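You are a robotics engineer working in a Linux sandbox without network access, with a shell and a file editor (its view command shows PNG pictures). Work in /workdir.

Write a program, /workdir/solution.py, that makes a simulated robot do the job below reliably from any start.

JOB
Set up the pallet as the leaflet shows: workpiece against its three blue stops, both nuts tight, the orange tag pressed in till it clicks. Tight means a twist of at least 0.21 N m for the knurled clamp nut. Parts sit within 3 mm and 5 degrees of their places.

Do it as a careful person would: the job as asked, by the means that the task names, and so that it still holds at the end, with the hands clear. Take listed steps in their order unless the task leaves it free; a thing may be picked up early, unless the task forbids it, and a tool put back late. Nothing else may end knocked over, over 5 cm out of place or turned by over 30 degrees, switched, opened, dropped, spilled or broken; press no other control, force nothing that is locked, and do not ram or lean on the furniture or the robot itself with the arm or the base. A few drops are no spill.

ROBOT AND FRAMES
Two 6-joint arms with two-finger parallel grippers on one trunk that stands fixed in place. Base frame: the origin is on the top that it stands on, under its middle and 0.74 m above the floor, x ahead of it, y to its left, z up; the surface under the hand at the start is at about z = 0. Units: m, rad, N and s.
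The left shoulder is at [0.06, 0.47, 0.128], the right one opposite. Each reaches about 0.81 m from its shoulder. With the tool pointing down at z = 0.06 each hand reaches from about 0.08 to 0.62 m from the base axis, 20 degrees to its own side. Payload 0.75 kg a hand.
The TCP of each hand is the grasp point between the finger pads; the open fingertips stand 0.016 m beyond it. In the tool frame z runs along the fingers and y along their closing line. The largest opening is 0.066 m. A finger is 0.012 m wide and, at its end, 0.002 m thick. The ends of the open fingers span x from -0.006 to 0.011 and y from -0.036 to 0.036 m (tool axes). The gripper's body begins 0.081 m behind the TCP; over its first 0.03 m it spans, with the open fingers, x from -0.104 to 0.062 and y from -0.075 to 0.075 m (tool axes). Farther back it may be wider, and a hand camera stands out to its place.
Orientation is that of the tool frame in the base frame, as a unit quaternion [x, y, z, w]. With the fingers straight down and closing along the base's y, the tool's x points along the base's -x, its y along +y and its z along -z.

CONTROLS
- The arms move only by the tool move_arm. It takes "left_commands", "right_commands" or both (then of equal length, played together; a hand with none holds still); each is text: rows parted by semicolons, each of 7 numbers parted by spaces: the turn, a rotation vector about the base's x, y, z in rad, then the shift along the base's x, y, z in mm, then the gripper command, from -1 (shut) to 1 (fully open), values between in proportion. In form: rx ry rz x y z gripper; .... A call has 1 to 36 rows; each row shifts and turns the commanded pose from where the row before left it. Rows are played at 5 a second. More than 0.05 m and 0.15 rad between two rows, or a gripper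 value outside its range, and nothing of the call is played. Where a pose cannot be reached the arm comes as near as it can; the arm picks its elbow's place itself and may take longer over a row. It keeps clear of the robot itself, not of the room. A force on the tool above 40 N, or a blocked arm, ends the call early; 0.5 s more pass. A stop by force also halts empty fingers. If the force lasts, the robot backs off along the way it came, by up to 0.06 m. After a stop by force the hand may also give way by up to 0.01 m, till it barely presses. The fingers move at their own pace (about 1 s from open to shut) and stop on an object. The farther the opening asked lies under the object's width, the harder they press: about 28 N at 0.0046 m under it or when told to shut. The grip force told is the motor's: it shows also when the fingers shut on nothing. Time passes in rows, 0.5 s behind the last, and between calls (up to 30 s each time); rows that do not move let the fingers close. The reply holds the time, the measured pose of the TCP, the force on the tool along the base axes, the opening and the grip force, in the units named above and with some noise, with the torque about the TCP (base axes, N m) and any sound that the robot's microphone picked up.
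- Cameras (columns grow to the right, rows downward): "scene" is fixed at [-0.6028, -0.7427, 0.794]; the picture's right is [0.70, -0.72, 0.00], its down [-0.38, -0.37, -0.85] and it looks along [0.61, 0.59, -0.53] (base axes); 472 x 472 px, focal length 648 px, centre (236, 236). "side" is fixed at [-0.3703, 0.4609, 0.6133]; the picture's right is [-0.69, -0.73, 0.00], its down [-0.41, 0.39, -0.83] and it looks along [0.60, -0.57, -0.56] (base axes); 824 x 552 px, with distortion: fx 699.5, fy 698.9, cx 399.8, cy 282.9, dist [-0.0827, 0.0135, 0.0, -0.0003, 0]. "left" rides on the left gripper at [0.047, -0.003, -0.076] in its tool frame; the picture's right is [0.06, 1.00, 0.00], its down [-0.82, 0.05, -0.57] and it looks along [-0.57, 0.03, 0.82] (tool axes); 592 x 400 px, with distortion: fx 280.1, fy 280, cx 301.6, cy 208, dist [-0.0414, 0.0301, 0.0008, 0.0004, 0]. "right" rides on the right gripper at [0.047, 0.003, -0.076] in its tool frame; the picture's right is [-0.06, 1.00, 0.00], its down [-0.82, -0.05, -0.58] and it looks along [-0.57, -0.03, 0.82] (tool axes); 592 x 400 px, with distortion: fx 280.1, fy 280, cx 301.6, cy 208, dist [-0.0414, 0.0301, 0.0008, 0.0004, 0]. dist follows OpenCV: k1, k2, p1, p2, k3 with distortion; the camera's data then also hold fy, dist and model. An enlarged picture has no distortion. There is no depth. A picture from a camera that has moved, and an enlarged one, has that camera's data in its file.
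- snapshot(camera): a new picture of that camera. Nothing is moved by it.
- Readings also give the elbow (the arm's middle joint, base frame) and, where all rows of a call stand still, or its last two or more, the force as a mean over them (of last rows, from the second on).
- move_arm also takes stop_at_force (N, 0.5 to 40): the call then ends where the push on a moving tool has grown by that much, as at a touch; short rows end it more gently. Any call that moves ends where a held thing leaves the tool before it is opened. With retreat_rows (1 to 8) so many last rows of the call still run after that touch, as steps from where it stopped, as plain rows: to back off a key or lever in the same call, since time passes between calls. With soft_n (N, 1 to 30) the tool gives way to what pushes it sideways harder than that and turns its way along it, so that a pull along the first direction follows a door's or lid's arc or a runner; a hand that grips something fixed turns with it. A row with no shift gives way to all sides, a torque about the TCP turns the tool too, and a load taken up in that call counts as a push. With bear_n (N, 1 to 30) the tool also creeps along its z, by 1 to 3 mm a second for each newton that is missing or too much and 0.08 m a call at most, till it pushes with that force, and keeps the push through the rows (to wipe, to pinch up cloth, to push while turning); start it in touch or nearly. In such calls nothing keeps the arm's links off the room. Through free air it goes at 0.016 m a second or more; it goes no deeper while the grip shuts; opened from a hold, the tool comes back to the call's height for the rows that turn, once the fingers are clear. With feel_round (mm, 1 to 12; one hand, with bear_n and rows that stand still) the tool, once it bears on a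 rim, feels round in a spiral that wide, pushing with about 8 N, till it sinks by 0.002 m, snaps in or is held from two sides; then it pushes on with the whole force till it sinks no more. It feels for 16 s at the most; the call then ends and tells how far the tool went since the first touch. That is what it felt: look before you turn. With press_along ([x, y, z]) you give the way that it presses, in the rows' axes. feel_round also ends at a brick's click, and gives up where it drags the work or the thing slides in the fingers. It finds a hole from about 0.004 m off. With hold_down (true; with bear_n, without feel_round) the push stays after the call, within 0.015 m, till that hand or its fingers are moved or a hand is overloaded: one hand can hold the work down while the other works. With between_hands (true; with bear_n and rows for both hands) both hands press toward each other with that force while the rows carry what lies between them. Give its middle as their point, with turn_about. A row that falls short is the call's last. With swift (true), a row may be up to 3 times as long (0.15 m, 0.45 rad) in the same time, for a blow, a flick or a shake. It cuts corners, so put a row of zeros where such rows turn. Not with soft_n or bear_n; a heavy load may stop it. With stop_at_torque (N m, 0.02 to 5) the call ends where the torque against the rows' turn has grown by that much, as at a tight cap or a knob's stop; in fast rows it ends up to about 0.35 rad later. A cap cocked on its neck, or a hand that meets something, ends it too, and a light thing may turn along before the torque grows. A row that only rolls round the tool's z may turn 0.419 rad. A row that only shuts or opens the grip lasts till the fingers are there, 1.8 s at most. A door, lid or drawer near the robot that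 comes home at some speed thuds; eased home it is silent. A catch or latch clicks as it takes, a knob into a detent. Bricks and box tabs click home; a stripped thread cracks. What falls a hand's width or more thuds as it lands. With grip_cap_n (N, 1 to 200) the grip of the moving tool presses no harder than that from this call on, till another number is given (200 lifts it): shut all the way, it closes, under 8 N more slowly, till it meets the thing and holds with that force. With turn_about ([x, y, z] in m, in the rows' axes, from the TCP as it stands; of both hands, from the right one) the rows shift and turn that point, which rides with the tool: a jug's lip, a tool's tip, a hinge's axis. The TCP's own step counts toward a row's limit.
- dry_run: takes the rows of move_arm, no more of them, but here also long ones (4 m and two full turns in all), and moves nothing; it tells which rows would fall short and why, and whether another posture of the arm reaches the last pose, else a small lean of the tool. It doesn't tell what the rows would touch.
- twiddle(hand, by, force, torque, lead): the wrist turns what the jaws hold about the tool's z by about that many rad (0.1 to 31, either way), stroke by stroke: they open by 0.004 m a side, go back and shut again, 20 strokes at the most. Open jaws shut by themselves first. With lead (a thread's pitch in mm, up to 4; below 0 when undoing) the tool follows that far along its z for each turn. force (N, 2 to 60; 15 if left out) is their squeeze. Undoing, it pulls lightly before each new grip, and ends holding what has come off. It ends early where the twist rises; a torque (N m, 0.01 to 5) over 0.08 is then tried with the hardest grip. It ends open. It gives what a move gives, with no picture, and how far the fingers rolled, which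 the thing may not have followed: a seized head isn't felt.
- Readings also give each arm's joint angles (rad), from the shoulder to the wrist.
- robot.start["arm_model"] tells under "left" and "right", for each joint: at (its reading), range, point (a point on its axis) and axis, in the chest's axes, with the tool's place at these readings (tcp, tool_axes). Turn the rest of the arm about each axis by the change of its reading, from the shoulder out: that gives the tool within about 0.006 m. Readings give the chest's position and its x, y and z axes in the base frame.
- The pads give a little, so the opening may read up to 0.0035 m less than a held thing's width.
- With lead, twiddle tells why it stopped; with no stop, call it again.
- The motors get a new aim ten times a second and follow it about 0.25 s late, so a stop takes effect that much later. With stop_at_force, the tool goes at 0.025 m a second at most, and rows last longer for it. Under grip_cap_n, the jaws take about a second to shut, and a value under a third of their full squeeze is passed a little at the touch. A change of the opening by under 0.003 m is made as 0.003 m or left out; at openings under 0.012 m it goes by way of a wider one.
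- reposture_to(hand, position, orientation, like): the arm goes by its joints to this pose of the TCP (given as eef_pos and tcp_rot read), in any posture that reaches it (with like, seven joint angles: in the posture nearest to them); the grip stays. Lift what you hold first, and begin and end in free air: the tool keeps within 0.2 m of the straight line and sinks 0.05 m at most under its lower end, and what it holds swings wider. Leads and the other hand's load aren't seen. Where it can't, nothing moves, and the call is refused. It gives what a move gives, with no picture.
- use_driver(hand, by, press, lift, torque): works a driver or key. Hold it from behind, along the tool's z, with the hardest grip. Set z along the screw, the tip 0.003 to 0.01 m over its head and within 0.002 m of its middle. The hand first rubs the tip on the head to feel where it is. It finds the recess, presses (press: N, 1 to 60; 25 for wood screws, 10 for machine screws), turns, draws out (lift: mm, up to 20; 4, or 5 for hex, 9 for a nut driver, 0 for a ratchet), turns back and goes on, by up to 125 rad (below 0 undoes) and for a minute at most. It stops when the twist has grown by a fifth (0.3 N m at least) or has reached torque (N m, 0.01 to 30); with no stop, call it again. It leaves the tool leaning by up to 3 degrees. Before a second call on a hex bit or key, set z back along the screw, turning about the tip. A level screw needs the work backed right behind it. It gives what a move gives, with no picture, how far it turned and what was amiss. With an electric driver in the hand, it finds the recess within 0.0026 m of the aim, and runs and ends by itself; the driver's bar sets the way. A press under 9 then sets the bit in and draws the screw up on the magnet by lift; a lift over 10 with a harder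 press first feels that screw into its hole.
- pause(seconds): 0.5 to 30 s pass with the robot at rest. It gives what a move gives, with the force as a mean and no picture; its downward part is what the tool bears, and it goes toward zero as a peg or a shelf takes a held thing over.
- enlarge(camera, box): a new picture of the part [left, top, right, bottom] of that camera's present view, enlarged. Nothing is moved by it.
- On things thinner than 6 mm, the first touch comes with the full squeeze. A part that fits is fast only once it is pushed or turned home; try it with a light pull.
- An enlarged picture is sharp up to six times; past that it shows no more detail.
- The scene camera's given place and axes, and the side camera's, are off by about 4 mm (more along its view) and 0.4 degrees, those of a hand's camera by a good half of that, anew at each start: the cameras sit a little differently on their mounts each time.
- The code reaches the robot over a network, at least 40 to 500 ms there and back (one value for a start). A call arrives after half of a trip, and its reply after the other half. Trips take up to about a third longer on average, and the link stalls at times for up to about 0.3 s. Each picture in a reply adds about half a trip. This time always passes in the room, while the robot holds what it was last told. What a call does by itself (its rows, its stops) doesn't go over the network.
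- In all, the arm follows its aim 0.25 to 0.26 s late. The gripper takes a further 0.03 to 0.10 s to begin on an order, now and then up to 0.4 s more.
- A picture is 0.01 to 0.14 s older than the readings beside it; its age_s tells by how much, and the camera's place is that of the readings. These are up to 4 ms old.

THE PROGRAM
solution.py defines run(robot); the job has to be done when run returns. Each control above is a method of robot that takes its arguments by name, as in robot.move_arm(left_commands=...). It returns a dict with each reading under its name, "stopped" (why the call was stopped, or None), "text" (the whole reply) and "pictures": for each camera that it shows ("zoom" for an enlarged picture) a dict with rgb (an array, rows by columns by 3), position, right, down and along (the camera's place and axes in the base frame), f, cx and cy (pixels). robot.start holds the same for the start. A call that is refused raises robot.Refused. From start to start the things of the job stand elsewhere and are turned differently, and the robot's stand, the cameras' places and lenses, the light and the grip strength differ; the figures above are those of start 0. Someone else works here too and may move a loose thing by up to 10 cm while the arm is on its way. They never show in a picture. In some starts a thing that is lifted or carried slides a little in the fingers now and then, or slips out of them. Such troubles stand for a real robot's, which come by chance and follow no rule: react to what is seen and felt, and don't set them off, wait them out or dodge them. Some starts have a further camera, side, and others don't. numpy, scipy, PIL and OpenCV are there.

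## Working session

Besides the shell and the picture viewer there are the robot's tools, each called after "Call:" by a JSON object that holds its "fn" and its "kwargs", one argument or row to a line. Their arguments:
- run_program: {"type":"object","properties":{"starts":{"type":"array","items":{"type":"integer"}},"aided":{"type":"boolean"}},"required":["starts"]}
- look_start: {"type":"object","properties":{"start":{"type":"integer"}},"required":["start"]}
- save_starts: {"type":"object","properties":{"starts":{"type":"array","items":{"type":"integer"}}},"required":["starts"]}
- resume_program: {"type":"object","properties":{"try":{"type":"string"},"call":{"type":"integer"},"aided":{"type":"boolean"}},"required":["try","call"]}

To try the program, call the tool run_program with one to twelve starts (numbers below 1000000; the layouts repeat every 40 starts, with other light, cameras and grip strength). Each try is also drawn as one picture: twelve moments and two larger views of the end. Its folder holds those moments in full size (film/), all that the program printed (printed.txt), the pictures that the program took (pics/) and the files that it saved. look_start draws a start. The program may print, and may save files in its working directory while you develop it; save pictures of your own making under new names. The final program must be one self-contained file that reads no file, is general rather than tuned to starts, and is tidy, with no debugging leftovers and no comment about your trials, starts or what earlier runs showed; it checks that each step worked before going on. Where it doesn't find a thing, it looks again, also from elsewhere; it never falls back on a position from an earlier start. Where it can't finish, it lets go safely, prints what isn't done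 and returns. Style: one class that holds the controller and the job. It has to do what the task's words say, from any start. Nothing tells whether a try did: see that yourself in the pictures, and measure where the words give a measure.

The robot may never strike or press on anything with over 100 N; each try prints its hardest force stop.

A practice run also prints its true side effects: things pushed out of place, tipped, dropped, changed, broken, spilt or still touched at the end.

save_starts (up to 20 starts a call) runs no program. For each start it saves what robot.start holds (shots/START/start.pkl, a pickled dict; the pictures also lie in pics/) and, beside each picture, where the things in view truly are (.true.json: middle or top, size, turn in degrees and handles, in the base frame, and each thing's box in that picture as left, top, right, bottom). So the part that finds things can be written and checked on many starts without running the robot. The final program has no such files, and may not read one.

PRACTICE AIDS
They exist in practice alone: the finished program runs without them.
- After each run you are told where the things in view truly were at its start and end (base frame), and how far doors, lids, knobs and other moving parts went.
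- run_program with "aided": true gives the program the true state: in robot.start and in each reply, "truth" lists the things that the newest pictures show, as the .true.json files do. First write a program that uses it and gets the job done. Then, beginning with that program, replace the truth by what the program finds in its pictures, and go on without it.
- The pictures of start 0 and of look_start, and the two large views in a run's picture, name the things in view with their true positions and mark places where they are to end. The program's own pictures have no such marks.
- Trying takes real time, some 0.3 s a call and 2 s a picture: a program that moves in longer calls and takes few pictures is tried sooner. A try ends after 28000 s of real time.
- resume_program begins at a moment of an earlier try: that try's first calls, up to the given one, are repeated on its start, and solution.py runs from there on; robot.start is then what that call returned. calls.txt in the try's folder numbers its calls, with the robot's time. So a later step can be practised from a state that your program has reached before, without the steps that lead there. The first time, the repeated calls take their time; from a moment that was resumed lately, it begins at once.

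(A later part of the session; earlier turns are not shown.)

```bash
cd /workdir && cat src/m9_steps.py
```

```text
    # ------------------------------------------------------------ choosing grasps

    def rate(self, arm, tools, widths, part):
        """What each tool pose costs for its lean and its lack of room; infinite if it can't be."""
        tilt, cost = angle_between(tools[:, :3, 2], -Z), np.full(len(tools), np.inf)
        widths = np.broadcast_to(widths, len(tools))
        for width in np.unique(widths):
            index = np.nonzero((widths == width) & (tilt < 52 * DEG)
                               & (abs(tools[:, 2, 1]) < 0.35))[0]
            room = self.free_room(arm, tools[index], min(width + 7, FULL_GAP), self.things(part), 12.0)
            index, room = index[room > 0.7], room[room > 0.7]
            ease = np.min([self.ease(arm, poses) for poses in (
                tools[index], raised(tools[index], 45), backed(tools[index], 45))], axis=0)
            cost[index] = np.where(ease < 0, np.inf, 0.06 / (abs(ease) + 0.02) + 5 / room + (
                tilt[index] / (25 * DEG)) ** 2 + 10 * abs(tools[index, 2, 1]))
        return cost

    def placing_costs(self, arm, part, step):
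        """For each grasp, what it costs to put the part in its place with it. A grasp that won't
        do is charged for a further handover, the more the less it points along the part."""
        grasps = part.model.grasps
        least = np.full(len(grasps.kinds), np.inf)
        np.minimum.at(least, grasps.kinds, self.rate(
            arm, raised(self.pallet.pose @ step.place, step.drop) @ grasps.poses, grasps.widths, part))
        return grasps.costs + np.minimum(least[grasps.kinds],
                                         DETOUR_COST + 2 * angle_between(grasps.poses[:, :3, 2], -Z))

    def meeting(self, giver, grasps):
        """The cost and the pose of a part at which two hands can both have their grasps on it."""
        frames = pose(Rotation.from_quat(self.dice.normal(size=(6000, 4))).as_matrix(),
                      self.dice.uniform(*MEETING_ROOM, (6000, 3)))
        ease, arms = np.full(len(frames), 0.5), (giver, self.other(giver))
        for arm, grasp in zip(arms, grasps):
            for back in (0, 60):
                ease = np.minimum(ease, self.ease(arm, frames @ backed(grasp, back)))
                frames, ease = frames[ease > 0.08], ease[ease > 0.08]
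        if not len(frames):
            return np.inf, None
        joints = [joints_for(arm.links, frames @ grasp) for arm, grasp in zip(arms, grasps)]
        links = [link_points(arm.links, angles) for arm, angles in zip(arms, joints)]
        cost = 0.2 / ease + (frames[:, 2, 3] - 120) / 150 + abs(np.array(joints)[..., 3]).sum(0) / 3
        cost[norm(links[0][:, None] - links[1][:, :, None], axis=-1).min(axis=(1, 2)) < 130] = np.inf
        for k in np.argsort(cost)[:20]:
            if all(self.free_room(arm, backed(frames[k] @ grasp, [0, 60]), FULL_GAP, self.things(
                    giver.held), 30.0).min() > 25 for arm, grasp in zip(arms, grasps)):
                return cost[k], frames[k]
        return np.inf, None

    def takeover(self, giver, model, grasp, width, costs):
        """The best way for the other hand to take a part that is held with this grasp."""
        grasps, best = model.grasps, Record(cost=np.inf)
        index = np.nonzero(angle_between(grasps.poses[:, :3, 2], grasp[:3, 2]) > 55 * DEG)[0]
        index = index[np.argsort(costs[index], kind="stable")[:600]]
        room = np.zeros(len(index))
        for own in np.unique(grasps.widths):
            alike = grasps.widths[index] == own
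            room[alike] = room_between(grasps.poses[index[alike]], own, grasp, width)
        index, totals = index[room > 2], (costs[index] + 12 / (room + 1e-6))[room > 2]
        hand = Record(model=hand_shape(round(width)), pose=grasp)
        totals += [6 * hidden(carry(backed(tool, 20), LENS_PLACE), model.points, [hand]).mean()
                   for tool in grasps.poses[index]]
        for k in np.argsort(totals)[:8]:
            if totals[k] + 1 < best.cost:
                cost, frame = self.meeting(giver, (grasp, grasps.poses[index[k]]))
                if totals[k] + cost < best.cost:
                    best = Record(cost=totals[k] + cost, meeting=frame,
                                  grasp=grasps.poses[index[k]], width=grasps.widths[index[k]])
        return best

    def choose_grasp(self, parts, step):
        """The part, arm and grasp that lead to the place most easily, by a handover if need be."""
        model, options = parts[0].model, []
        placing = {arm.name: self.placing_costs(arm, parts[0], step) for arm in self.arms}
        for part in parts:
            for arm in self.arms:
                taking = self.rate(arm, part.pose @ model.grasps.poses, model.grasps.widths, part)
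                taking += self.dice.uniform(0, 0.01 + step.tries, len(taking))
                order = np.argsort(taking)
                for k in order[np.unique(model.grasps.kinds[order], return_index=True)[1]]:
                    options.append(Record(part=part, arm=arm, grasp=model.grasps.poses[k],
                                          width=model.grasps.widths[k], cost=taking[k] + placing[arm.name][k],
                                          taking=taking[k] + model.grasps.costs[k] + HANDOVER_COST))
        best = min(options, key=lambda option: option.cost)
        for option in sorted(options, key=lambda option: option.taking)[:10]:
            costs = placing[self.other(option.arm).name]
            if option.taking + costs.min() + 2 < best.cost:
                option.cost = option.taking + self.takeover(option.arm, model, option.grasp,
                                                            option.width, costs).cost
                best = min(best, option, key=lambda option: option.cost)
        if np.isinf(best.cost):
            raise Mishap(f"no way to take the {model.name}")
        return best

    def placement(self, arm, step):
        """The cost of the best way to set the held part in its place, and the part's pose then."""
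        places = step.place @ about(Z, np.arange(0, 360, 360 if arm.held.model.flat else 10) * DEG)
        costs = self.rate(arm, raised(self.pallet.pose @ places, step.drop) @ inverse(arm.hold),
                          arm.width, arm.held)
        return costs.min(), places[costs.argmin()]

    def stance(self, tools, gap, part):
        """The arm that is best at one of these tool poses, and that pose."""
        costs = np.array([self.rate(arm, tools, gap - 7, part) for arm in self.arms])
        if np.isinf(costs.min()):
            raise Mishap(f"no way to reach the {part.model.name}")
        arm, index = np.unravel_index(costs.argmin(), costs.shape)
        self.park(self.other(self.arms[arm]))
        return self.arms[arm], tools[index]

    # ------------------------------------------------------------ taking

    def opening(self, arm, tool, width, part):
        """An opening that shares the room round the part between both sides of the fingers."""
        room = self.free_room(arm, tool[None], min(width + 7, FULL_GAP),
                              self.surroundings(arm, part), 12.0)[0]
        return min(width + 7 + np.clip(2 * room - 4, 0, 9), FULL_GAP)

    def grip(self, arm, part, grasp, width):
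        """Brings the open fingers round the part, looking on the way, and shuts them on it."""
        giver = self.other(arm) if self.other(arm).held is part else None
        if giver:
            spread = stiffness([0.05, 0.05, 1e-3, 4, 4, 4], part.pose)
        else:
            spread = stiffness([1e-3, 1e-3, 0.1, 3, 3, 0.1])
        spread += stiffness([9, 9, 9 if part.model.flat else 1e-3, 99, 99, 99], part.pose)
        arm.grip = opening = self.opening(arm, part.pose @ grasp, width, part)
        self.travel(arm, backed(part.pose @ grasp, 55 if giver else 45))
        for back in (20, 0):
            if not self.refit(arm, part, spread):
                if not giver:
                    self.lose(part)
                raise Mishap(f"the {part.model.name} is not where it was")
            if giver:
                giver.hold = inverse(giver.tool) @ part.pose
            self.glide(arm, backed(part.pose @ grasp, back))
        self.settle(arm, part.pose @ grasp, 0.8)
        self.set_grip(arm, 0)
        LOG('grip', arm.name, part.model.name, width, arm.gap, opening)
        if not width - 5 < arm.gap < width + 2:
            self.set_grip(arm, opening)
            part.sure = False
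            raise Mishap(f"the {part.model.name} is not in the grip")
        arm.held, arm.hold, arm.width = part, inverse(arm.tool) @ part.pose, width
        arm.hold[1, 3] -= carry(arm.hold @ grasp, FINGERTIP)[1]

    def check_hold(self, arm):
        """Sees how the part sits in the fingers. One that has swung or slid is sought there."""
        part = arm.held
        if arm.gap < 5:
            self.lose(part)
            raise Mishap(f"the {part.model.name} has slipped out")
        view = self.look(arm, carry(part.pose, part.model.points))
        spread = stiffness([0.01, 0.02, 0.01, 2, 1.5, 1.5], arm.tool) + stiffness(
            [9, 9, 9 if part.model.flat else 1e-3, 99, 99, 99], part.pose)
        if not self.refit(arm, part, spread, view):
            view, tips = self.look(arm), arm.tool @ shift(FINGERTIP - 5 * Z)
            guesses = tips @ about(Y, np.arange(-90, 91, 10) * DEG) @ inverse(tips) @ arm.tool @ arm.hold
            part.pose = seek(part.model, guesses, np.array([0.03, 0.03, 0.03, 4, 4, 4]), [view],
                             [view.labels])
            if not self.refit(arm, part, stiffness([0.05, 0.15, 0.05, 3, 2, 3], arm.tool)):
                part.pose = arm.tool @ arm.hold
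                self.put_down(arm)
                raise Mishap(f"the {part.model.name} has shifted in the fingers")
        arm.hold = inverse(arm.tool) @ part.pose
        LOG('hold', arm.hold[:3, 3], arm.hold[:3, 2])

    def let_go(self, arm):
        """Opens the fingers, undoes any spring of the arm, and backs out."""
        part, arm.held, tool = arm.held, None, arm.tool
        self.set_grip(arm, self.opening(arm, tool, arm.width, part))
        self.settle(arm, tool, 1.5)
        self.glide(arm, backed(arm.tool, 35), trust=0.5)

    def fetch(self, step):
        """Picks up a part for the step, and tells the arm that has it."""
        for _ in range(3):
            choice = self.choose_grasp(self.find(step.name), step)
            if choice.part.sure:
                break
            self.search(heart(choice.part), 15, choice.part)
            for part in self.loose_parts():
                part.sure |= norm(heart(part) - heart(choice.part)) < 30
        else:
            raise Mishap(f"can't make out how the {step.name} lies")
        LOG('choice', choice.arm.name, round(choice.cost, 1), choice.grasp[:3, 2:].T, (choice.part.pose @ choice.grasp)[:3, 2:].T)
        self.park(self.other(choice.arm))
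        self.grip(choice.arm, choice.part, choice.grasp, choice.width)
        self.glide(choice.arm, raised(choice.arm.tool, 40), trust=0.5)
        self.check_hold(choice.arm)
        return choice.arm

    def hand_over(self, giver, way):
        part, taker = giver.held, self.other(giver)
        LOG('handover', round(way.cost, 1), way.meeting[:3, 3], way.grasp[:3, 2:].T)
        self.park(taker)
        self.travel(giver, way.meeting @ inverse(giver.hold))
        self.check_hold(giver)
        self.grip(taker, part, way.grasp, way.width)
        self.let_go(giver)
        self.park(giver)
        self.check_hold(taker)
        return taker

    def put_down(self, arm):
        """Sets what the hand holds down on a free spot of the bench."""
        part = arm.held
        spots = self.dice.uniform((20, -380, -np.pi), (340, 380, np.pi), (600, 3))
        tools = tool_pose(at_height(spots[:, :2], 60), spots[:, 2])
        room = self.free_room(arm, tools, FULL_GAP, self.things(part), 40.0)
        room = np.minimum(room, clearance(hand_shape(FULL_GAP), raised(tools, -40), self.things(part), 40.0))
        tool = tools[np.argmax(room + 20 * np.minimum(self.ease(arm, tools), 0.3))]
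        self.park(self.other(arm))
        self.travel(arm, raised(tool, 30))
        with suppress(Mishap):
            self.glide(arm, raised(tool, -42), pace=0.2, trust=0, stop_at_force=6)
        self.let_go(arm)
        self.lose(part)

    # ------------------------------------------------------------ fitting

    def hover(self, arm, place, rim, offset=np.zeros(3)):
        """Brings the held part to just above the rim; tells the tool's pose at the part's place."""
        lead_in = -rim * Z * (rim == 12)
        for height in (7, 3):
            seat = carry(self.pallet_as_seen(arm) @ place, lead_in)
            goal = shift(seat + offset - carry(arm.held.pose, lead_in)) @ arm.tool
            self.settle(arm, raised(goal, rim + height), height / 6)
        return goal

    def bring(self, arm, place, rim):
        """Carries the held part over its place and sets it straight there."""
        self.park(self.other(arm))
        self.travel(arm, raised(self.pallet.pose @ place @ inverse(arm.hold), rim + 35))
        self.check_hold(arm)
        goal = self.pallet_as_seen(arm) @ place @ inverse(arm.hold)
        if norm(step_between(arm.tool, goal)[:3]) > 8 * DEG:
            raise Mishap(f"the {arm.held.model.name} has swung in the fingers")
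        self.glide(arm, raised(goal, rim + 14))

    def insert(self, arm, step, place):
        """Gets the held part into its hole or onto its stud, trying a little aside if it balks."""
        self.bring(arm, place, step.rim)
        for aside in ((0, 0), (0, 0), (1, 0), (-1, 0), (0, 1), (0, -1)):
            goal = self.hover(arm, place, step.rim, arm.tool[:3, :2] @ aside * [1, 1, 0])
            miss = (arm.tool - goal)[:2, 3]
            self.bear(arm, raised(goal, step.rim - 1), 7)
            LOG('peck', step.name, miss, (arm.tool - goal)[:3, 3] - step.rim * Z, self.reply[arm.name + "_ft_force"])
            if arm.tool[2, 3] < goal[2, 3] + step.rim - 4:
                self.glide(arm, raised(goal, step.drop), pace=0.2, trust=0)
                self.check_hold(arm)
                LOG('down', (arm.tool - goal)[:3, 3], angle_between(arm.held.pose[:3, 2], Z) / DEG, self.reply[arm.name + "_ft_force"])
                if arm.held.pose[2, 2] > np.cos(10 * DEG) and (
                        arm.held.pose - self.pallet.pose @ place)[2, 3] < step.rim - 3:
                    return
                break
            self.glide(arm, raised(goal, step.rim + 8), trust=0.5)
            self.check_hold(arm)
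            if arm.held.pose[2, 2] < np.cos(4 * DEG):
                break
        raise Mishap(f"the {step.name} won't go in")

    def lay_in(self, arm, place):
        """Lowers the workpiece beside its stops, slides it against them and sets it on the pads."""
        inward = self.pallet.pose[:3, :3] @ [-1, 1, 0]
        self.bring(arm, shift([3, -3, 0]) @ place, 18)
        goal = shift(3 * inward) @ self.hover(arm, shift([3, -3, 0]) @ place, 0)
        self.glide(arm, raised(shift(2.5 * inward) @ goal, 1.5), pace=0.1, trust=0)
        self.glide(arm, raised(shift(2.5 * inward) @ goal, -2), pace=0.1, trust=0)

    def misfit(self, arm, part, step, above=0.0):
        """How a part that was let go sits against its place, in the pallet's axes."""
        pallet = self.pallet_as_seen(arm)
        part.pose = raised(pallet @ step.place, above)
        loose = [1e-3, 1e-3, 0.05, 2, 2, 0.3] if part.model.flat else [0.01, 0.01, 1e-3, 0.3, 0.3, 3]
        if not self.refit(arm, part, stiffness(loose, part.pose)):
            self.lose(part)
            raise Mishap(f"the {step.name} is not in its place")
        found = inverse(pallet) @ part.pose
        part.pose = self.pallet.pose @ found
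        LOG('misfit', step.name, step_between(step.place, found) * [57, 57, 57, 1, 1, 1])
        return step_between(step.place, found)

    def fit_part(self, step):
        arm = next((arm for arm in self.arms if arm.held), None) or self.fetch(step)
        for _ in range(3):
            cost, place = self.placement(arm, step)
            if cost < 7:
                break
            way = self.takeover(arm, arm.held.model, inverse(arm.hold), arm.width,
                                self.placing_costs(self.other(arm), arm.held, step))
            if cost <= way.cost + HANDOVER_COST:
                break
            arm = self.hand_over(arm, way)
            cost = np.inf
        if np.isinf(cost):
            self.put_down(arm)
            raise Mishap(f"no way to fit the {step.name} as it was held")
        part = arm.held
        LOG('placing', arm.name, round(cost, 1), (self.pallet.pose @ place @ inverse(arm.hold))[:3, :3:2].T)
        if step.name == "workpiece":
            self.lay_in(arm, place)
        else:
            self.insert(arm, step, place)
        self.let_go(arm)
        proud = step.drop if step.name in ("nut", "tag") else 0
        error = self.misfit(arm, part, step, proud)
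        if step.name == "workpiece":
            fits = max(error[3] + 7 * abs(error[2]), 30 * abs(error[2]) - error[4]) < 0.7
        else:
            fits = error[5] < proud + 2 and norm(error[:3]) < 3 * DEG
        if not fits or norm(error[3:5]) > 2.5:
            raise Mishap(f"the {step.name} does not sit right")
        step.part = part

    def tighten(self, step):
        """Runs the nut down its stud, and makes sure of the twist."""
        part = step.part
        arm, tool = self.stance(tool_pose(carry(part.pose, 22 * Z), np.arange(0, 360, 15) * DEG), 46, part)
        arm.grip = 46
        self.travel(arm, raised(tool, 25))
        for _ in range(7):
            height = self.misfit(arm, part, step, (part.pose - self.pallet.pose @ step.place)[2, 3])[5]
            self.glide(arm, swung(arm.tool, -Z))
            self.settle(arm, shift(carry(self.pallet_as_seen(arm) @ step.place, (height + 22) * Z)))
            if height < 1.5 and self.twist(arm) > NUT_TORQUE:
                self.glide(arm, backed(arm.tool, 35), trust=0.5)
                return
            self.read(self.robot.twiddle(hand=arm.name, by=15, lead=THREAD_PITCH, torque=NUT_TORQUE))
            LOG('twiddle', self.reply['stopped'], arm.tool[:3, 3], arm.gap)
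            arm.command = aim_for(arm.plain, arm.joints)
            part.pose = raised(part.pose, -min(3, max(height, 0)))
            self.glide(arm, backed(arm.tool, 15))
        raise Mishap("the nut won't come tight")

    def twist(self, arm):
        """Turns what is between the fingers on by a little, and tells the torque that it takes."""
        opening = arm.grip
        self.set_grip(arm, 0)
        self.glide(arm, arm.tool @ about(Z, 0.2), pace=0.4, trust=0)
        torque = self.reply[arm.name + "_ft_torque"][2]
        LOG('twist', torque, arm.gap)
        self.set_grip(arm, opening)
        return torque

    def press_home(self, step):
        """Pushes on the tag with shut fingers, harder and harder, till it clicks."""
        part = step.part
        yaw, lean = grid(np.arange(0, 360, 15), (-20, -10, 0, 10, 20)).T * DEG
        tips = shift([-3.5, 0, -FINGERTIP[2]])
        arm, tool = self.stance(tool_pose(carry(part.pose, 14 * Z), yaw, lean) @ tips, 0, part)
        arm.grip = FULL_GAP / 2
        self.travel(arm, raised(tool, 30))
        height = self.misfit(arm, part, step, (part.pose - self.pallet.pose @ step.place)[2, 3])[5]
        touch = pose(tool[:3, :3], carry(self.pallet_as_seen(arm) @ step.place, (height + 14) * Z)) @ tips
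        self.set_grip(arm, 0)
        self.glide(arm, raised(touch, 8))
        self.settle(arm, raised(touch, 3), 1.0)
        for force in (8, 14, 20, 26, 32):
            joints = joints_for(arm.links, touch)
            self.send(arm, list(straight(arm.command, aim_for(arm.plain, joints + lead_for(arm.links, joints, -force * Z), arm.way), 5)))
            LOG('press', force, (arm.tool - touch)[:3, 3], self.reply[arm.name + "_ft_force"], extra(self.reply))
            clicked = "click" in self.reply["text"]
            if clicked:
                break
        self.glide(arm, raised(touch, 30), trust=0.5)
        self.set_grip(arm, FULL_GAP / 2)
        if self.misfit(arm, part, step)[5] > 1 and not clicked:
            raise Mishap("the tag won't click home")

    # ------------------------------------------------------------ the job

    def recover(self):
        """Gets the hands back into free air, and sees what they still hold."""
        self.read(self.robot.pause(seconds=1))
        if all(arm.held for arm in self.arms):
            self.let_go(self.arms[0])
        for arm in sorted(self.arms, key=lambda arm: bool(arm.held)):
            if not arm.held and arm.grip < arm.gap - 3:
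                self.set_grip(arm, min(arm.gap + 8, FULL_GAP))
            goal = raised(arm.tool, 45) if arm.held else backed(arm.tool, 45)
            hand, things = hand_shape(round(arm.gap)), self.surroundings(arm, arm.held)
            near = min(clearance(hand, arm.tool, things, 30.0)[0], lowest(hand, arm.tool) - 30) < 30
            if near and self.ease(arm, goal) > -0.1 and clearance(hand, goal, things)[0] > 0:
                self.glide(arm, goal)
            if arm.held:
                self.check_hold(arm)
            else:
                self.park(arm)

    def carry_out(self, step):
        if not self.parts:
            self.survey()
        if step.part is None:
            self.fit_part(step)
        if step.name == "nut":
            self.tighten(step)
        if step.name == "tag":
            self.press_home(step)
        step.done = True

    def work(self):
        """Does the steps in their order, each till it has worked or its tries are used up."""
        while step := next((step for step in self.steps if not step.done), None):
            try:
                self.carry_out(step)
                MARK(self, 'done ' + step.name)
            except Mishap as mishap:
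                print(f"{step.name}: {mishap}")
                MARK(self, 'mishap ' + str(mishap))
                step.tries += 1
                try:
                    self.recover()
                except Mishap as further:
                    print(f"{step.name}: {further}")
                if step.tries == TRIES_PER_STEP:
                    break
        for arm in self.arms:
            if arm.held:
                with suppress(Mishap):
                    self.put_down(arm)
            with suppress(Mishap):
                self.park(arm)
        undone = [step.name for step in self.steps if not step.done]
        print("Not done: " + ", ".join(undone) if undone else "The pallet is set up.")
```

```bash
cd /workdir && cat dev/spy.py dev/lib.py dev/lib2.py dev/mk.sh dev/t_full.py dev/t_survey.py dev/fake.py
```

```text
import pickle, time, os, traceback
np.set_printoptions(precision=2,suppress=True,linewidth=250)
class Spy:
    """Development only: logs every call and reply."""
    def __init__(s, robot, base=0):
        s.robot, s.log, s.start, s.Refused, s.base, s.clock = robot, [], robot.start, robot.Refused, base, 0; SPY[:]=[s]
    def __getattr__(s, name):
        def call(**kw):
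            r = getattr(s.robot, name)(**kw); s.clock=r.get('clock',s.clock)
            s.log.append((name, kw, {a:b for a,b in r.items() if a!='pictures'}))
            if name not in('snapshot','enlarge') and extra(r): LOG('!!',extra(r))
            return r
        return call
SPY=[]; LOOKS=[]; TRACE=[]
def LOG(*a):
    TRACE.append('%d t%.0f '%(SPY[0].base+len(SPY[0].log),SPY[0].clock)+' '.join(str(x).replace('\n','') for x in a))
    open('trace.txt','a').write(TRACE[-1]+'\n')
def slim(v):
    d={k:(x.name if k=='arm' else x) for k,x in vars(v).items() if k not in('rgb','labels')}
    d['jpg']=cv2.imencode('.jpg',np.clip(v.rgb*.8,0,255).round().astype('u1')[...,::-1],[1,97,cv2.IMWRITE_JPEG_SAMPLING_FACTOR,cv2.IMWRITE_JPEG_SAMPLING_FACTOR_444])[1]; d['png']=cv2.imencode('.png',np.uint8(v.labels==HIDDEN))[1]
    return Record(**d)
class Pk(pickle.Pickler):
    def persistent_id(s,o): return o.name if isinstance(o,Record) and hasattr(o,'pieces') and o.name!='leaflet' and o.name!='robot' else None
class Un(pickle.Unpickler):
    def persistent_load(s,n): return s.M[n]
def MARK(job,tag=''):
    n=job.robot.base+len(job.robot.log); LOG('CP',tag)
    with open('cp%d.pkl'%n,'wb') as f: Pk(f).dump({k:v for k,v in vars(job).items() if k not in('robot','views','reply','body')})
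def load_job(run,n,M=None):
    job=PalletJob.__new__(PalletJob); u=Un(open('/workdir/runs/%s/cp%d.pkl'%(run,n),'rb')); u.M=M or {**part_shapes(),'pallet':pallet_shape(),**{m.name:m for m in tray_shapes()}}
    vars(job).update(u.load()); job.body=robot_body()
    for a,b in zip(job.steps,STEPS): vars(a).update(vars(b))
    return job
def restore(robot,run,n):
    job=load_job(run,n); job.robot=Spy(robot,n); return job
_look=PalletJob.look
def look(self,arm,points=None):
    v=_look(self,arm,points); LOOKS.append((self.robot.base+len(self.robot.log),slim(v),[(t.model.name,t.pose.copy()) for t in self.surroundings(arm)],arm.tool.copy(),arm.gap)); return v
PalletJob.look=look
_survey=PalletJob.survey
def survey(self): _survey(self); LOG('leaflet',self.leaflet.pose[:2,3],np.arctan2(self.leaflet.pose[1,0],self.leaflet.pose[0,0])/DEG,[len(a.sightings) for a in self.arms],len(self.parts)); MARK(self,'survey')
PalletJob.survey=survey
def dump(job): pickle.dump(dict(looks=LOOKS,calls=job.robot.log,base=job.robot.base),open('log.pkl','wb'))
def extra(r):
    return ' | '.join(l for l in r['text'].split('\n') if l and not l.startswith(('left_','right_','chest','clock','left joints','right joints')))
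def guarded(job,f):
    try: f()
    except Exception: LOG(traceback.format_exc()[-900:].replace('\n','|')); print(traceback.format_exc()[-700:])
    finally: dump(job)
import glob,pickle,json,sys,time
exec(compile(''.join(open(_f).read() for _f in sorted(glob.glob('/workdir/src/m*.py'))),'/workdir/solution.py','exec'))
np.set_printoptions(precision=2,suppress=True,linewidth=200)
sys.path.insert(0,'/workdir/dev')
from truth import truth
def load_pic(path):
    c=json.load(open(path+'.json')); c['rgb']=cv2.imread(path+'.png')[...,::-1].copy(); return c
def true_pose(t,model):
    z=np.vstack([p.corners for p in model.pieces]); mid=(z.min(0)+z.max(0))/2
    return shift(np.array(t['centre'])*1000)@about(Z,t['yaw']*DEG)@about(X,t['tilt']*DEG)@shift(-mid)
def overlay(view,things,others=(),scale=1,box=None,gain=1.3):
    im=np.clip(view.rgb*gain,0,255).astype('u1'); x0,y0,x1,y1=box or (0,0,im.shape[1],im.shape[0])
    im=cv2.resize(im[y0:y1,x0:x1],None,fx=scale,fy=scale,interpolation=cv2.INTER_CUBIC)
    for t in things:
        l=outline(view,t,list(things)+list(others))
        for p in ((l.pixels-[x0,y0]+.5)*scale-.5).round().astype(int):
            if 0<=p[0]<im.shape[1] and 0<=p[1]<im.shape[0]: im[p[1],p[0]]=(255,0,255)
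    return im
def save(im,name='/tmp/a.png'): cv2.imwrite(name,np.ascontiguousarray(im[...,::-1]))
def tile(ims,n):
    h=max(i.shape[0] for i in ims); w=max(i.shape[1] for i in ims); W=np.zeros((h*-(-len(ims)//n),w*n,3),'u1')
    for k,i in enumerate(ims): W[k//n*h:k//n*h+i.shape[0],k%n*w:k%n*w+i.shape[1]]=i
    return W
PAL=np.array([(40,110,80),(220,200,150),(200,200,220),(100,100,110),(0,0,0),(0,60,255),(255,0,0),(0,255,0),(255,128,0),(150,100,0),(255,0,255),(70,0,70)],'u1')
ARMS={n:linkage(m) for n,m in(('left',-1),('right',1))}
def true_pallet(s):
    t=[t for t in truth(s) if 'pallet' in t['name']][0]
    return shift([t['centre'][0]*1000,t['centre'][1]*1000,24])@about(Z,t['yaw']*DEG)
def old_views(s,run='011'):
    L=[d for k,d in pickle.load(open('/workdir/runs/%s_start%d/log.pkl'%(run,s),'rb')) if k=='pic']; out=[]
    for h in ARMS:
        D=[d for d in L if d['h']==h]
        if not D: continue
        cast=np.median([table_colour(d['pic']['rgb'])/table_colour(d['pic']['rgb'])[1] for d in D if not d['box']],0)/TABLE_TINT*100
        for d in D:
            v=view_of(d['pic'],cast); v.d=d; v.given=v.pose; v.labels[covered(v,d['reading'],hand_shape(66).pieces[:4],.015)]=HIDDEN; out.append(v)
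    return out
NAME={'aluminium workpiece':'workpiece','strap clamp':'strap','thick washer':'washer'}
COUNT={'workpiece':1,'strap':2,'stop pin':3,'rest pad':3,'datum ball':2,'tag':1,'heel post':2,'nut':2,'washer':2}
def load_run(run,s):
    L=pickle.load(open('/workdir/runs/%s_start%d/log.pkl'%(run,s),'rb'))
    for v in L['views']:
        hid=v.labels==HIDDEN; v.rgb=v.rgb.astype('f4'); v.labels=colour_labels(v.rgb); v.labels[hid]=HIDDEN
    return L

def cal_views(s):
    D=[d for d in pickle.load(open('/workdir/dev/cal.pkl','rb')) if d['s']==s]; arms={}
    for h in ARMS:
        g=[d for d in D if d['h']==h]; lens=inverse(g[0]['reading'])@g[0]['given']
        arms[h]=Record(links=ARMS[h],lens=lens,sightings=[(joints_for(ARMS[h],d['given']@inverse(lens)),d['cam'],np.linalg.cholesky(np.linalg.inv(3*np.linalg.inv(d['I'])+np.diag([.0005**2]*3+[.3**2]*3))).T) for d in g])
    calibrate(list(arms.values()),False); V=old_views(s)
    for v in V:
        a=arms[v.d['h']]; v.pose=forward(a.links,joints_for(ARMS[v.d['h']],v.given@inverse(a.lens)))@a.links.mount@a.lens
    return V
def crop(v,part,others=(),size=260,mm=60,draw=True):
    c,d=project(v,carry(part.pose,part.model.centre)); k=size/(mm*v.focal/d)
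    M=np.array([[k,0,size/2-k*c[0]],[0,k,size/2-k*c[1]]]); im=np.clip(cv2.warpAffine(v.rgb,M,(size,size),flags=cv2.INTER_CUBIC)*1.4,0,255).astype('u1')
    if draw:
        for p in (outline(v,part,[part]+list(others)).pixels*k+M[:,2]).round().astype(int):
            if 0<=p[0]<size and 0<=p[1]<size: im[p[1],p[0]]=(255,0,255)
    return im
MODELS=None
def models():
    global MODELS
    if MODELS is None: MODELS={**part_shapes(),'pallet':pallet_shape(),**{m.name:m for m in tray_shapes()}}
    return MODELS
def load_log(run):
    L=pickle.load(open('/workdir/runs/%s/log.pkl'%run,'rb'))
    for l in L['looks']: l[1].rgb=l[1].rgb.astype('f4')
    return L
def show_looks(run,calls,n=3,scale=1,nxt=True,only=None,out='/tmp/a.png'):
    """looks at these call numbers, with the things as believed at the next look (nxt) or at this one"""
    L=load_log(run)['looks']; ims=[]
    for k,l in enumerate(L):
        if l[0] in calls:
            T=[Record(model=models()[nm],pose=p) for nm,p in l[2] if nm in models() and (only is None or nm in only)]
            im=overlay(l[1],T if only!=[] else [],gain=1.4); im=cv2.resize(im,None,fx=scale,fy=scale,interpolation=cv2.INTER_AREA); cv2.putText(im,str(l[0]),(5,20),0,.6,(255,255,0),2); ims.append(im)
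    save(tile(ims,n),out)
def show_calls(run,a,b):
    L=load_log(run)
    for k,(n,kw,r) in enumerate(L['calls'],L['base']+1):
        if a<=k<=b and 'clock' in r:
            h='left' if 'left_commands' in kw or kw.get('hand')=='left' else 'right'
            rows=np.array([x.split() for x in kw.get(h+'_commands','0 0 0 0 0 0 0').split(';')],float)
            print(k,n,h[0],len(rows),'d',rows[:,3:6].sum(0).round(1),'pos',(np.array(r[h+'_eef_pos'])*1000).round(1),'F',r[h+'_ft_force'],'gap %.1f'%(r[h+'_finger_gap']*1000),r['stopped'] or '')
def show_fit(run,calls,name,n=4,size=330,mm=60,out='/tmp/a.png',ret=False):
    """crops round the named part, drawn as believed at the next look (carried along with the tool if held)"""
    L=load_log(run)['looks']; ims=[]
    for k,l in enumerate(L):
        if l[0] in calls:
            def near(l): return min(range(len(l[2])),key=lambda i:norm(l[2][i][1][:3,3]-l[3][:3,3])+1e6*(l[2][i][0]!=name))
            i=near(l); p=l[2][i][1]
            if k+1<len(L) and len(L[k+1][2])==len(l[2]):
                p=L[k+1][2][i][1]
                if abs(L[k+1][4]-l[4])<1 and norm(inverse(l[3])@l[2][i][1]-inverse(L[k+1][3])@p)<8: p=l[3]@inverse(L[k+1][3])@p
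                elif abs(L[k+1][4]-l[4])>1: p=l[2][i][1]
            im=crop(l[1],Record(model=models()[name],pose=p),size=size,mm=mm); cv2.putText(im,str(l[0]),(5,20),0,.6,(255,255,0),2); ims.append(im)
    if ret: return ims
    save(tile(ims,n),out)
exec(open('/workdir/dev/lib.py').read()); exec(open('/workdir/dev/spy.py').read())
PalletJob.look=_look
def LOG(*a): print(*[str(x).replace('\n','') for x in a])
def load_log(run):
    L=pickle.load(open('/workdir/runs/%s/log.pkl'%run,'rb'))
    for l in L['looks']:
        v=l[1]; v.rgb=cv2.imdecode(v.jpg,1)[...,::-1].astype('f4')/.8; v.labels=colour_labels(v.rgb); v.labels[cv2.imdecode(v.png,0)>0]=HIDDEN
    return L
def cps(run): return sorted(int(f.split('cp')[-1][:-4]) for f in glob.glob('/workdir/runs/%s/cp*.pkl'%run))
def job_of(run,n=None): return load_job(run,n or cps(run)[0],models())
#!/bin/bash
# usage: mk.sh extra.py ...   -> solution.py
cd /workdir; cat src/m*.py "$@" > solution.py; python3 -c "import ast;ast.parse(open('solution.py').read())"
def run(robot):
    job=PalletJob(Spy(robot)); guarded(job,job.work)
def run(robot):
    job=PalletJob(Spy(robot)); guarded(job,job.survey); print(len(job.parts))
# a stand-in robot for catching plain coding errors: follows commands exactly, returns the start pictures
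import pickle,sys,time
src=open('/workdir/solution.py').read(); exec(compile(src,'solution.py','exec'))
class Fake:
    Refused=ValueError
    def __init__(s,n):
        s.start=pickle.load(open('/workdir/shots/%d/start.pkl'%n,'rb')); s.r=dict(s.start); s.cmd={}; s.lens={}; s.rows=0
        for h,m in(('left',-1),('right',1)):
            s.cmd[h]=tool_pose(np.array(s.r[h+'_eef_pos'])*1000+8*Z,0); s.lens[h]=inverse(forward(linkage(m),np.delete(s.r[h+'_joint angles'],2)))@camera_of(s.r['pictures'][h])
    def move_arm(s,**k):
        for h,m in(('left',-1),('right',1)):
            if h+'_commands' in k:
                for row in k[h+'_commands'].split(';'):
                    v=np.array(row.split(),float); s.cmd[h]=nudged(s.cmd[h],v[:6]); s.rows+=1
                q=joints_for(linkage(m),s.cmd[h]); s.r[h+'_joint angles']=np.insert(q,2,0); s.r[h+'_eef_pos']=forward(linkage(m),q)[:3,3]/1000; s.r[h+'_finger_gap']=(v[6]+1)*.033
        return dict(s.r)
    def snapshot(s,camera):
        p=dict(s.start['pictures'][camera]); T=forward(linkage(-1 if camera=='left' else 1),np.delete(s.r[camera+'_joint angles'],2))@s.lens[camera]
        p.update(position=T[:3,3]/1000,right=T[:3,0],down=T[:3,1],along=T[:3,2]); return {'pictures':{camera:p,'zoom':p}}
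    def enlarge(s,camera,box): return s.snapshot(camera)
import os; os.chdir('/tmp')
for n in map(int,sys.argv[1:]):
    f=Fake(n); t=time.time()
    try: run(f)
    except AttributeError as e: print(e)
    print(n,'rows',f.rows,'cpu',round(time.time()-t,1))
```

```bash
cd /workdir && dev/mk.sh dev/spy.py dev/t_full.py && timeout 500 python3 dev/fake.py 10 2>&1 | tail -20
```

```text
rest pad: the pallet was not seen well enough
Traceback (most recent call last):
  File "solution.py", line 1753, in work
  File "solution.py", line 1740, in carry_out
  File "solution.py", line 1815, in survey
  File "solution.py", line 1303, in survey
Mishap: the pallet was not seen well enough

During handling of the above exception, another exception occurred:

Traceback (most recent call last):
  File "solution.py", line 1821, in guarded
  File "solution.py", line 1760, in work
  File "solution.py", line 1722, in recover
  File "solution.py", line 1783, in call
AttributeError: 'Fake' object has no attribute 'pause'

10 rows 303 cpu 4.2
```

Call:
{"fn": "run_program", "kwargs": {
  "starts": [10,9,4]
}}

```text
start 10: the program ran to its end; ended at 1189 s after 648 calls; force stops 0; side effects: none; picture: runs/030_start10/film.png
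truly, at the start (base frame, m): grid pallet middle [0.145, -0.04, 0.047], turned -90.0 degrees; rest pad middle [0.071, 0.241, 0.013], turned -107.0 degrees; rest pad middle [0.106, 0.175, 0.022], turned -90.0 degrees; rest pad middle [0.106, 0.129, 0.022], turned -90.0 degrees; stop pin middle [0.277, 0.244, 0.022], turned 45.0 degrees; stop pin middle [0.198, 0.175, 0.031], turned -90.0 degrees; stop pin middle [0.198, 0.129, 0.031], turned -90.0 degrees; heel post middle [0.244, 0.221, 0.038], turned -90.0 degrees; heel post middle [0.244, 0.175, 0.038], turned -90.0 degrees; datum ball middle [0.177, 0.253, 0.022], turned 138.0 degrees; datum ball middle [0.152, 0.175, 0.031], turned -90.0 degrees; aluminium workpiece middle [0.211, -0.298, 0.025], turned 101.0 degrees; strap clamp middle [0.108, -0.255, 0.019], turned -87.0 degrees; thick washer middle [0.038, -0.227, 0.023], turned -87.0 degrees; strap clamp middle [0.11, -0.295, 0.019], turned -87.0 degrees; thick washer middle [0.043, -0.331, 0.023], turned -87.0 degrees
truly, at the end (base frame, m): grid pallet middle [0.145, -0.04, 0.047], turned -90.0 degrees; rest pad middle [0.145, -0.07, 0.025], turned -20.0 degrees; rest pad middle [0.145, -0.01, 0.026], turned 31.0 degrees; rest pad middle [0.175, -0.04, 0.026], turned 13.0 degrees; stop pin middle [0.175, 0.02, 0.035], turned -12.0 degrees; stop pin middle [0.205, -0.07, 0.035], turned 125.0 degrees; stop pin middle [0.205, -0.01, 0.035], turned 175.0 degrees; heel post middle [0.085, -0.07, 0.042], turned -80.0 degrees; heel post middle [0.085, -0.01, 0.042], turned -36.0 degrees; datum ball middle [0.085, 0.05, 0.035], turned 38.0 degrees; datum ball middle [0.205, -0.13, 0.035], turned 106.0 degrees; aluminium workpiece middle [0.168, -0.038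, 0.05], turned -90.0 degrees; strap clamp middle [0.114, -0.01, 0.069], turned -91.0 degrees; thick washer middle [0.115, -0.069, 0.077], turned 162.0 degrees; strap clamp middle [0.114, -0.069, 0.068], turned -88.0 degrees; thick washer middle [0.115, -0.01, 0.077], turned 174.0 degrees
datum ball: the datum ball does not sit right
datum ball: the datum ball won't go in
datum ball: the datum ball is not where it was
datum ball: the datum ball is not where it was
datum ball: the datum ball has shifted in the fingers
heel post: the heel post is not where it was
nut: no way to take the nut
nut: no way to take the nut
nut: no way to take the nut
nut: no way to take the nut
nut: no way to take the nut
nut: no way to take the nut
nut: no way to take the nut
nut: no way to take the nut
nut: no way to take the nut
nut: no way to take the nut
Not done: nut, tag

start 9: the program ran to its end; ended at 1505 s after 708 calls; force stops 0; side effects: none; picture: runs/030_start9/film.png
truly, at the start (base frame, m): grid pallet middle [0.186, -0.066, 0.047], turned 3.0 degrees; rest pad middle [0.07, 0.114, 0.013], turned 33.0 degrees; rest pad middle [0.106, 0.175, 0.022], turned -90.0 degrees; rest pad middle [0.106, 0.129, 0.022], turned -90.0 degrees; stop pin middle [0.2, 0.255, 0.022], turned 77.0 degrees; stop pin middle [0.198, 0.175, 0.031], turned -90.0 degrees; stop pin middle [0.198, 0.129, 0.031], turned -90.0 degrees; heel post middle [0.244, 0.221, 0.038], turned -90.0 degrees; heel post middle [0.244, 0.175, 0.038], turned -90.0 degrees; datum ball middle [0.07, 0.174, 0.022], turned -95.0 degrees; datum ball middle [0.152, 0.175, 0.031], turned -90.0 degrees; aluminium workpiece middle [0.23, -0.277, 0.025], turned -97.0 degrees; strap clamp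 middle [0.135, -0.245, 0.019], turned -97.0 degrees; thick washer middle [0.07, -0.204, 0.023], turned -97.0 degrees; strap clamp middle [0.13, -0.284, 0.019], turned -97.0 degrees; thick washer middle [0.057, -0.308, 0.023], turned -97.0 degrees
truly, at the end (base frame, m): grid pallet middle [0.186, -0.066, 0.047], turned 3.0 degrees; rest pad middle [0.184, -0.036, 0.025], turned 164.0 degrees; rest pad middle [0.216, -0.065, 0.025], turned 64.0 degrees; rest pad middle [0.156, -0.068, 0.025], turned 36.0 degrees; stop pin middle [0.124, -0.039, 0.035], turned -142.0 degrees; stop pin middle [0.213, -0.004, 0.035], turned 78.0 degrees; stop pin middle [0.153, -0.008, 0.035], turned 81.0 degrees; heel post middle [0.219, -0.125, 0.042], turned -26.0 degrees; heel post middle [0.159, -0.128, 0.042], turned 100.0 degrees; datum ball middle [0.273, -0.002, 0.035], turned 91.0 degrees; datum ball middle [0.099, -0.131, 0.035], turned 103.0 degrees; aluminium workpiece middle [0.183, -0.044, 0.05], turned 3.0 degrees; strap clamp middle [0.217, -0.096, 0.068], turned 3.0 degrees; thick washer middle [0.217, -0.095, 0.077], turned -43.0 degrees; strap clamp middle [0.157, -0.098, 0.068], turned 5.0 degrees; thick washer middle [0.157, -0.097, 0.077], turned 58.0 degrees
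heel post: the heel post is not where it was
tag: the tag won't go in
The pallet is set up.

start 4: the program ran to its end; ended at 591 s after 350 calls; force stops 3, the hardest at 40 N; side effects: none; picture: runs/030_start4/film.png
truly, at the start (base frame, m): grid pallet middle [0.145, -0.04, 0.047], turned -90.0 degrees; rest pad middle [0.106, 0.221, 0.022], turned -90.0 degrees; rest pad middle [0.106, 0.175, 0.022], turned -90.0 degrees; rest pad middle [0.026, 0.123, 0.013], turned 51.0 degrees; stop pin middle [0.198, 0.221, 0.031], turned -90.0 degrees; stop pin middle [0.198, 0.175, 0.031], turned -90.0 degrees; stop pin middle [0.238, 0.081, 0.008], turned -159.0 degrees; heel post middle [0.177, 0.255, 0.03], turned 144.0 degrees; heel post middle [0.244, 0.175, 0.038], turned -90.0 degrees; datum ball middle [0.152, 0.221, 0.031], turned -90.0 degrees; datum ball middle [0.152, 0.175, 0.031], turned -90.0 degrees; aluminium workpiece middle [0.243, -0.265, 0.025], turned -113.0 degrees; strap clamp middle [0.139, -0.249, 0.019], turned -99.0 degrees; thick washer middle [0.076, -0.206, 0.023], turned -99.0 degrees; strap clamp middle [0.133, -0.288, 0.019], turned -99.0 degrees; thick washer middle [0.06, -0.309, 0.023], turned -99.0 degrees
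truly, at the end (base frame, m): grid pallet middle [0.146, -0.036, 0.047], turned -91.0 degrees; rest pad middle [0.146, -0.006, 0.026], turned 147.0 degrees; rest pad middle [0.176, -0.037, 0.026], turned 22.0 degrees; rest pad middle [0.145, -0.066, 0.026], turned 52.0 degrees; stop pin middle [0.206, -0.007, 0.035], turned 62.0 degrees; stop pin middle [0.198, 0.175, 0.031], turned -82.0 degrees; stop pin middle [0.238, 0.081, 0.008], turned -159.0 degrees; heel post middle [0.177, 0.255, 0.03], turned 144.0 degrees; heel post middle [0.244, 0.175, 0.038], turned -90.0 degrees; datum ball middle [0.152, 0.221, 0.031], turned -90.0 degrees; datum ball middle [0.152, 0.175, 0.031], turned -90.0 degrees; aluminium workpiece middle [0.243, -0.265, 0.025], turned -113.0 degrees; strap clamp middle [0.139, -0.249, 0.019], turned -99.0 degrees; thick washer middle [0.076, -0.206, 0.023], turned -99.0 degrees; strap clamp middle [0.133, -0.288, 0.019], turned -99.0 degrees; thick washer middle [0.06, -0.309, 0.023], turned -99.0 degrees
rest pad: the left arm stopped: stopped in row 2 (left hand): the force on the tool passed its limit at 40 N (the readings are from after the stop); the commanded pose is now the measured one
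rest pad: the left arm stopped: stopped in row 5 (left hand): the force on the tool passed its limit at 40 N (the readings are from after the stop); the commanded pose is now the measured one
rest pad: the left arm stopped: stopped in row 4 (left hand): the force on the tool passed its limit at 40 N (the readings are from after the stop); the commanded pose is now the measured one
stop pin: the left arm stopped: stopped in row 5 (left hand): the held thing left the tool; the commanded pose is now the measured one
stop pin: the stop pin has slipped out
stop pin: no way to take the stop pin
stop pin: no way to take the stop pin
stop pin: no way to take the stop pin
stop pin: no way to take the stop pin
stop pin: no way to take the stop pin
stop pin: no way to take the stop pin
stop pin: no way to take the stop pin
stop pin: no way to take the stop pin
stop pin: no way to take the stop pin
stop pin: no way to take the stop pin
Not done: stop pin, stop pin, datum ball, datum ball, heel post, heel post, workpiece, strap, strap, washer, washer, nut, nut, tag
```

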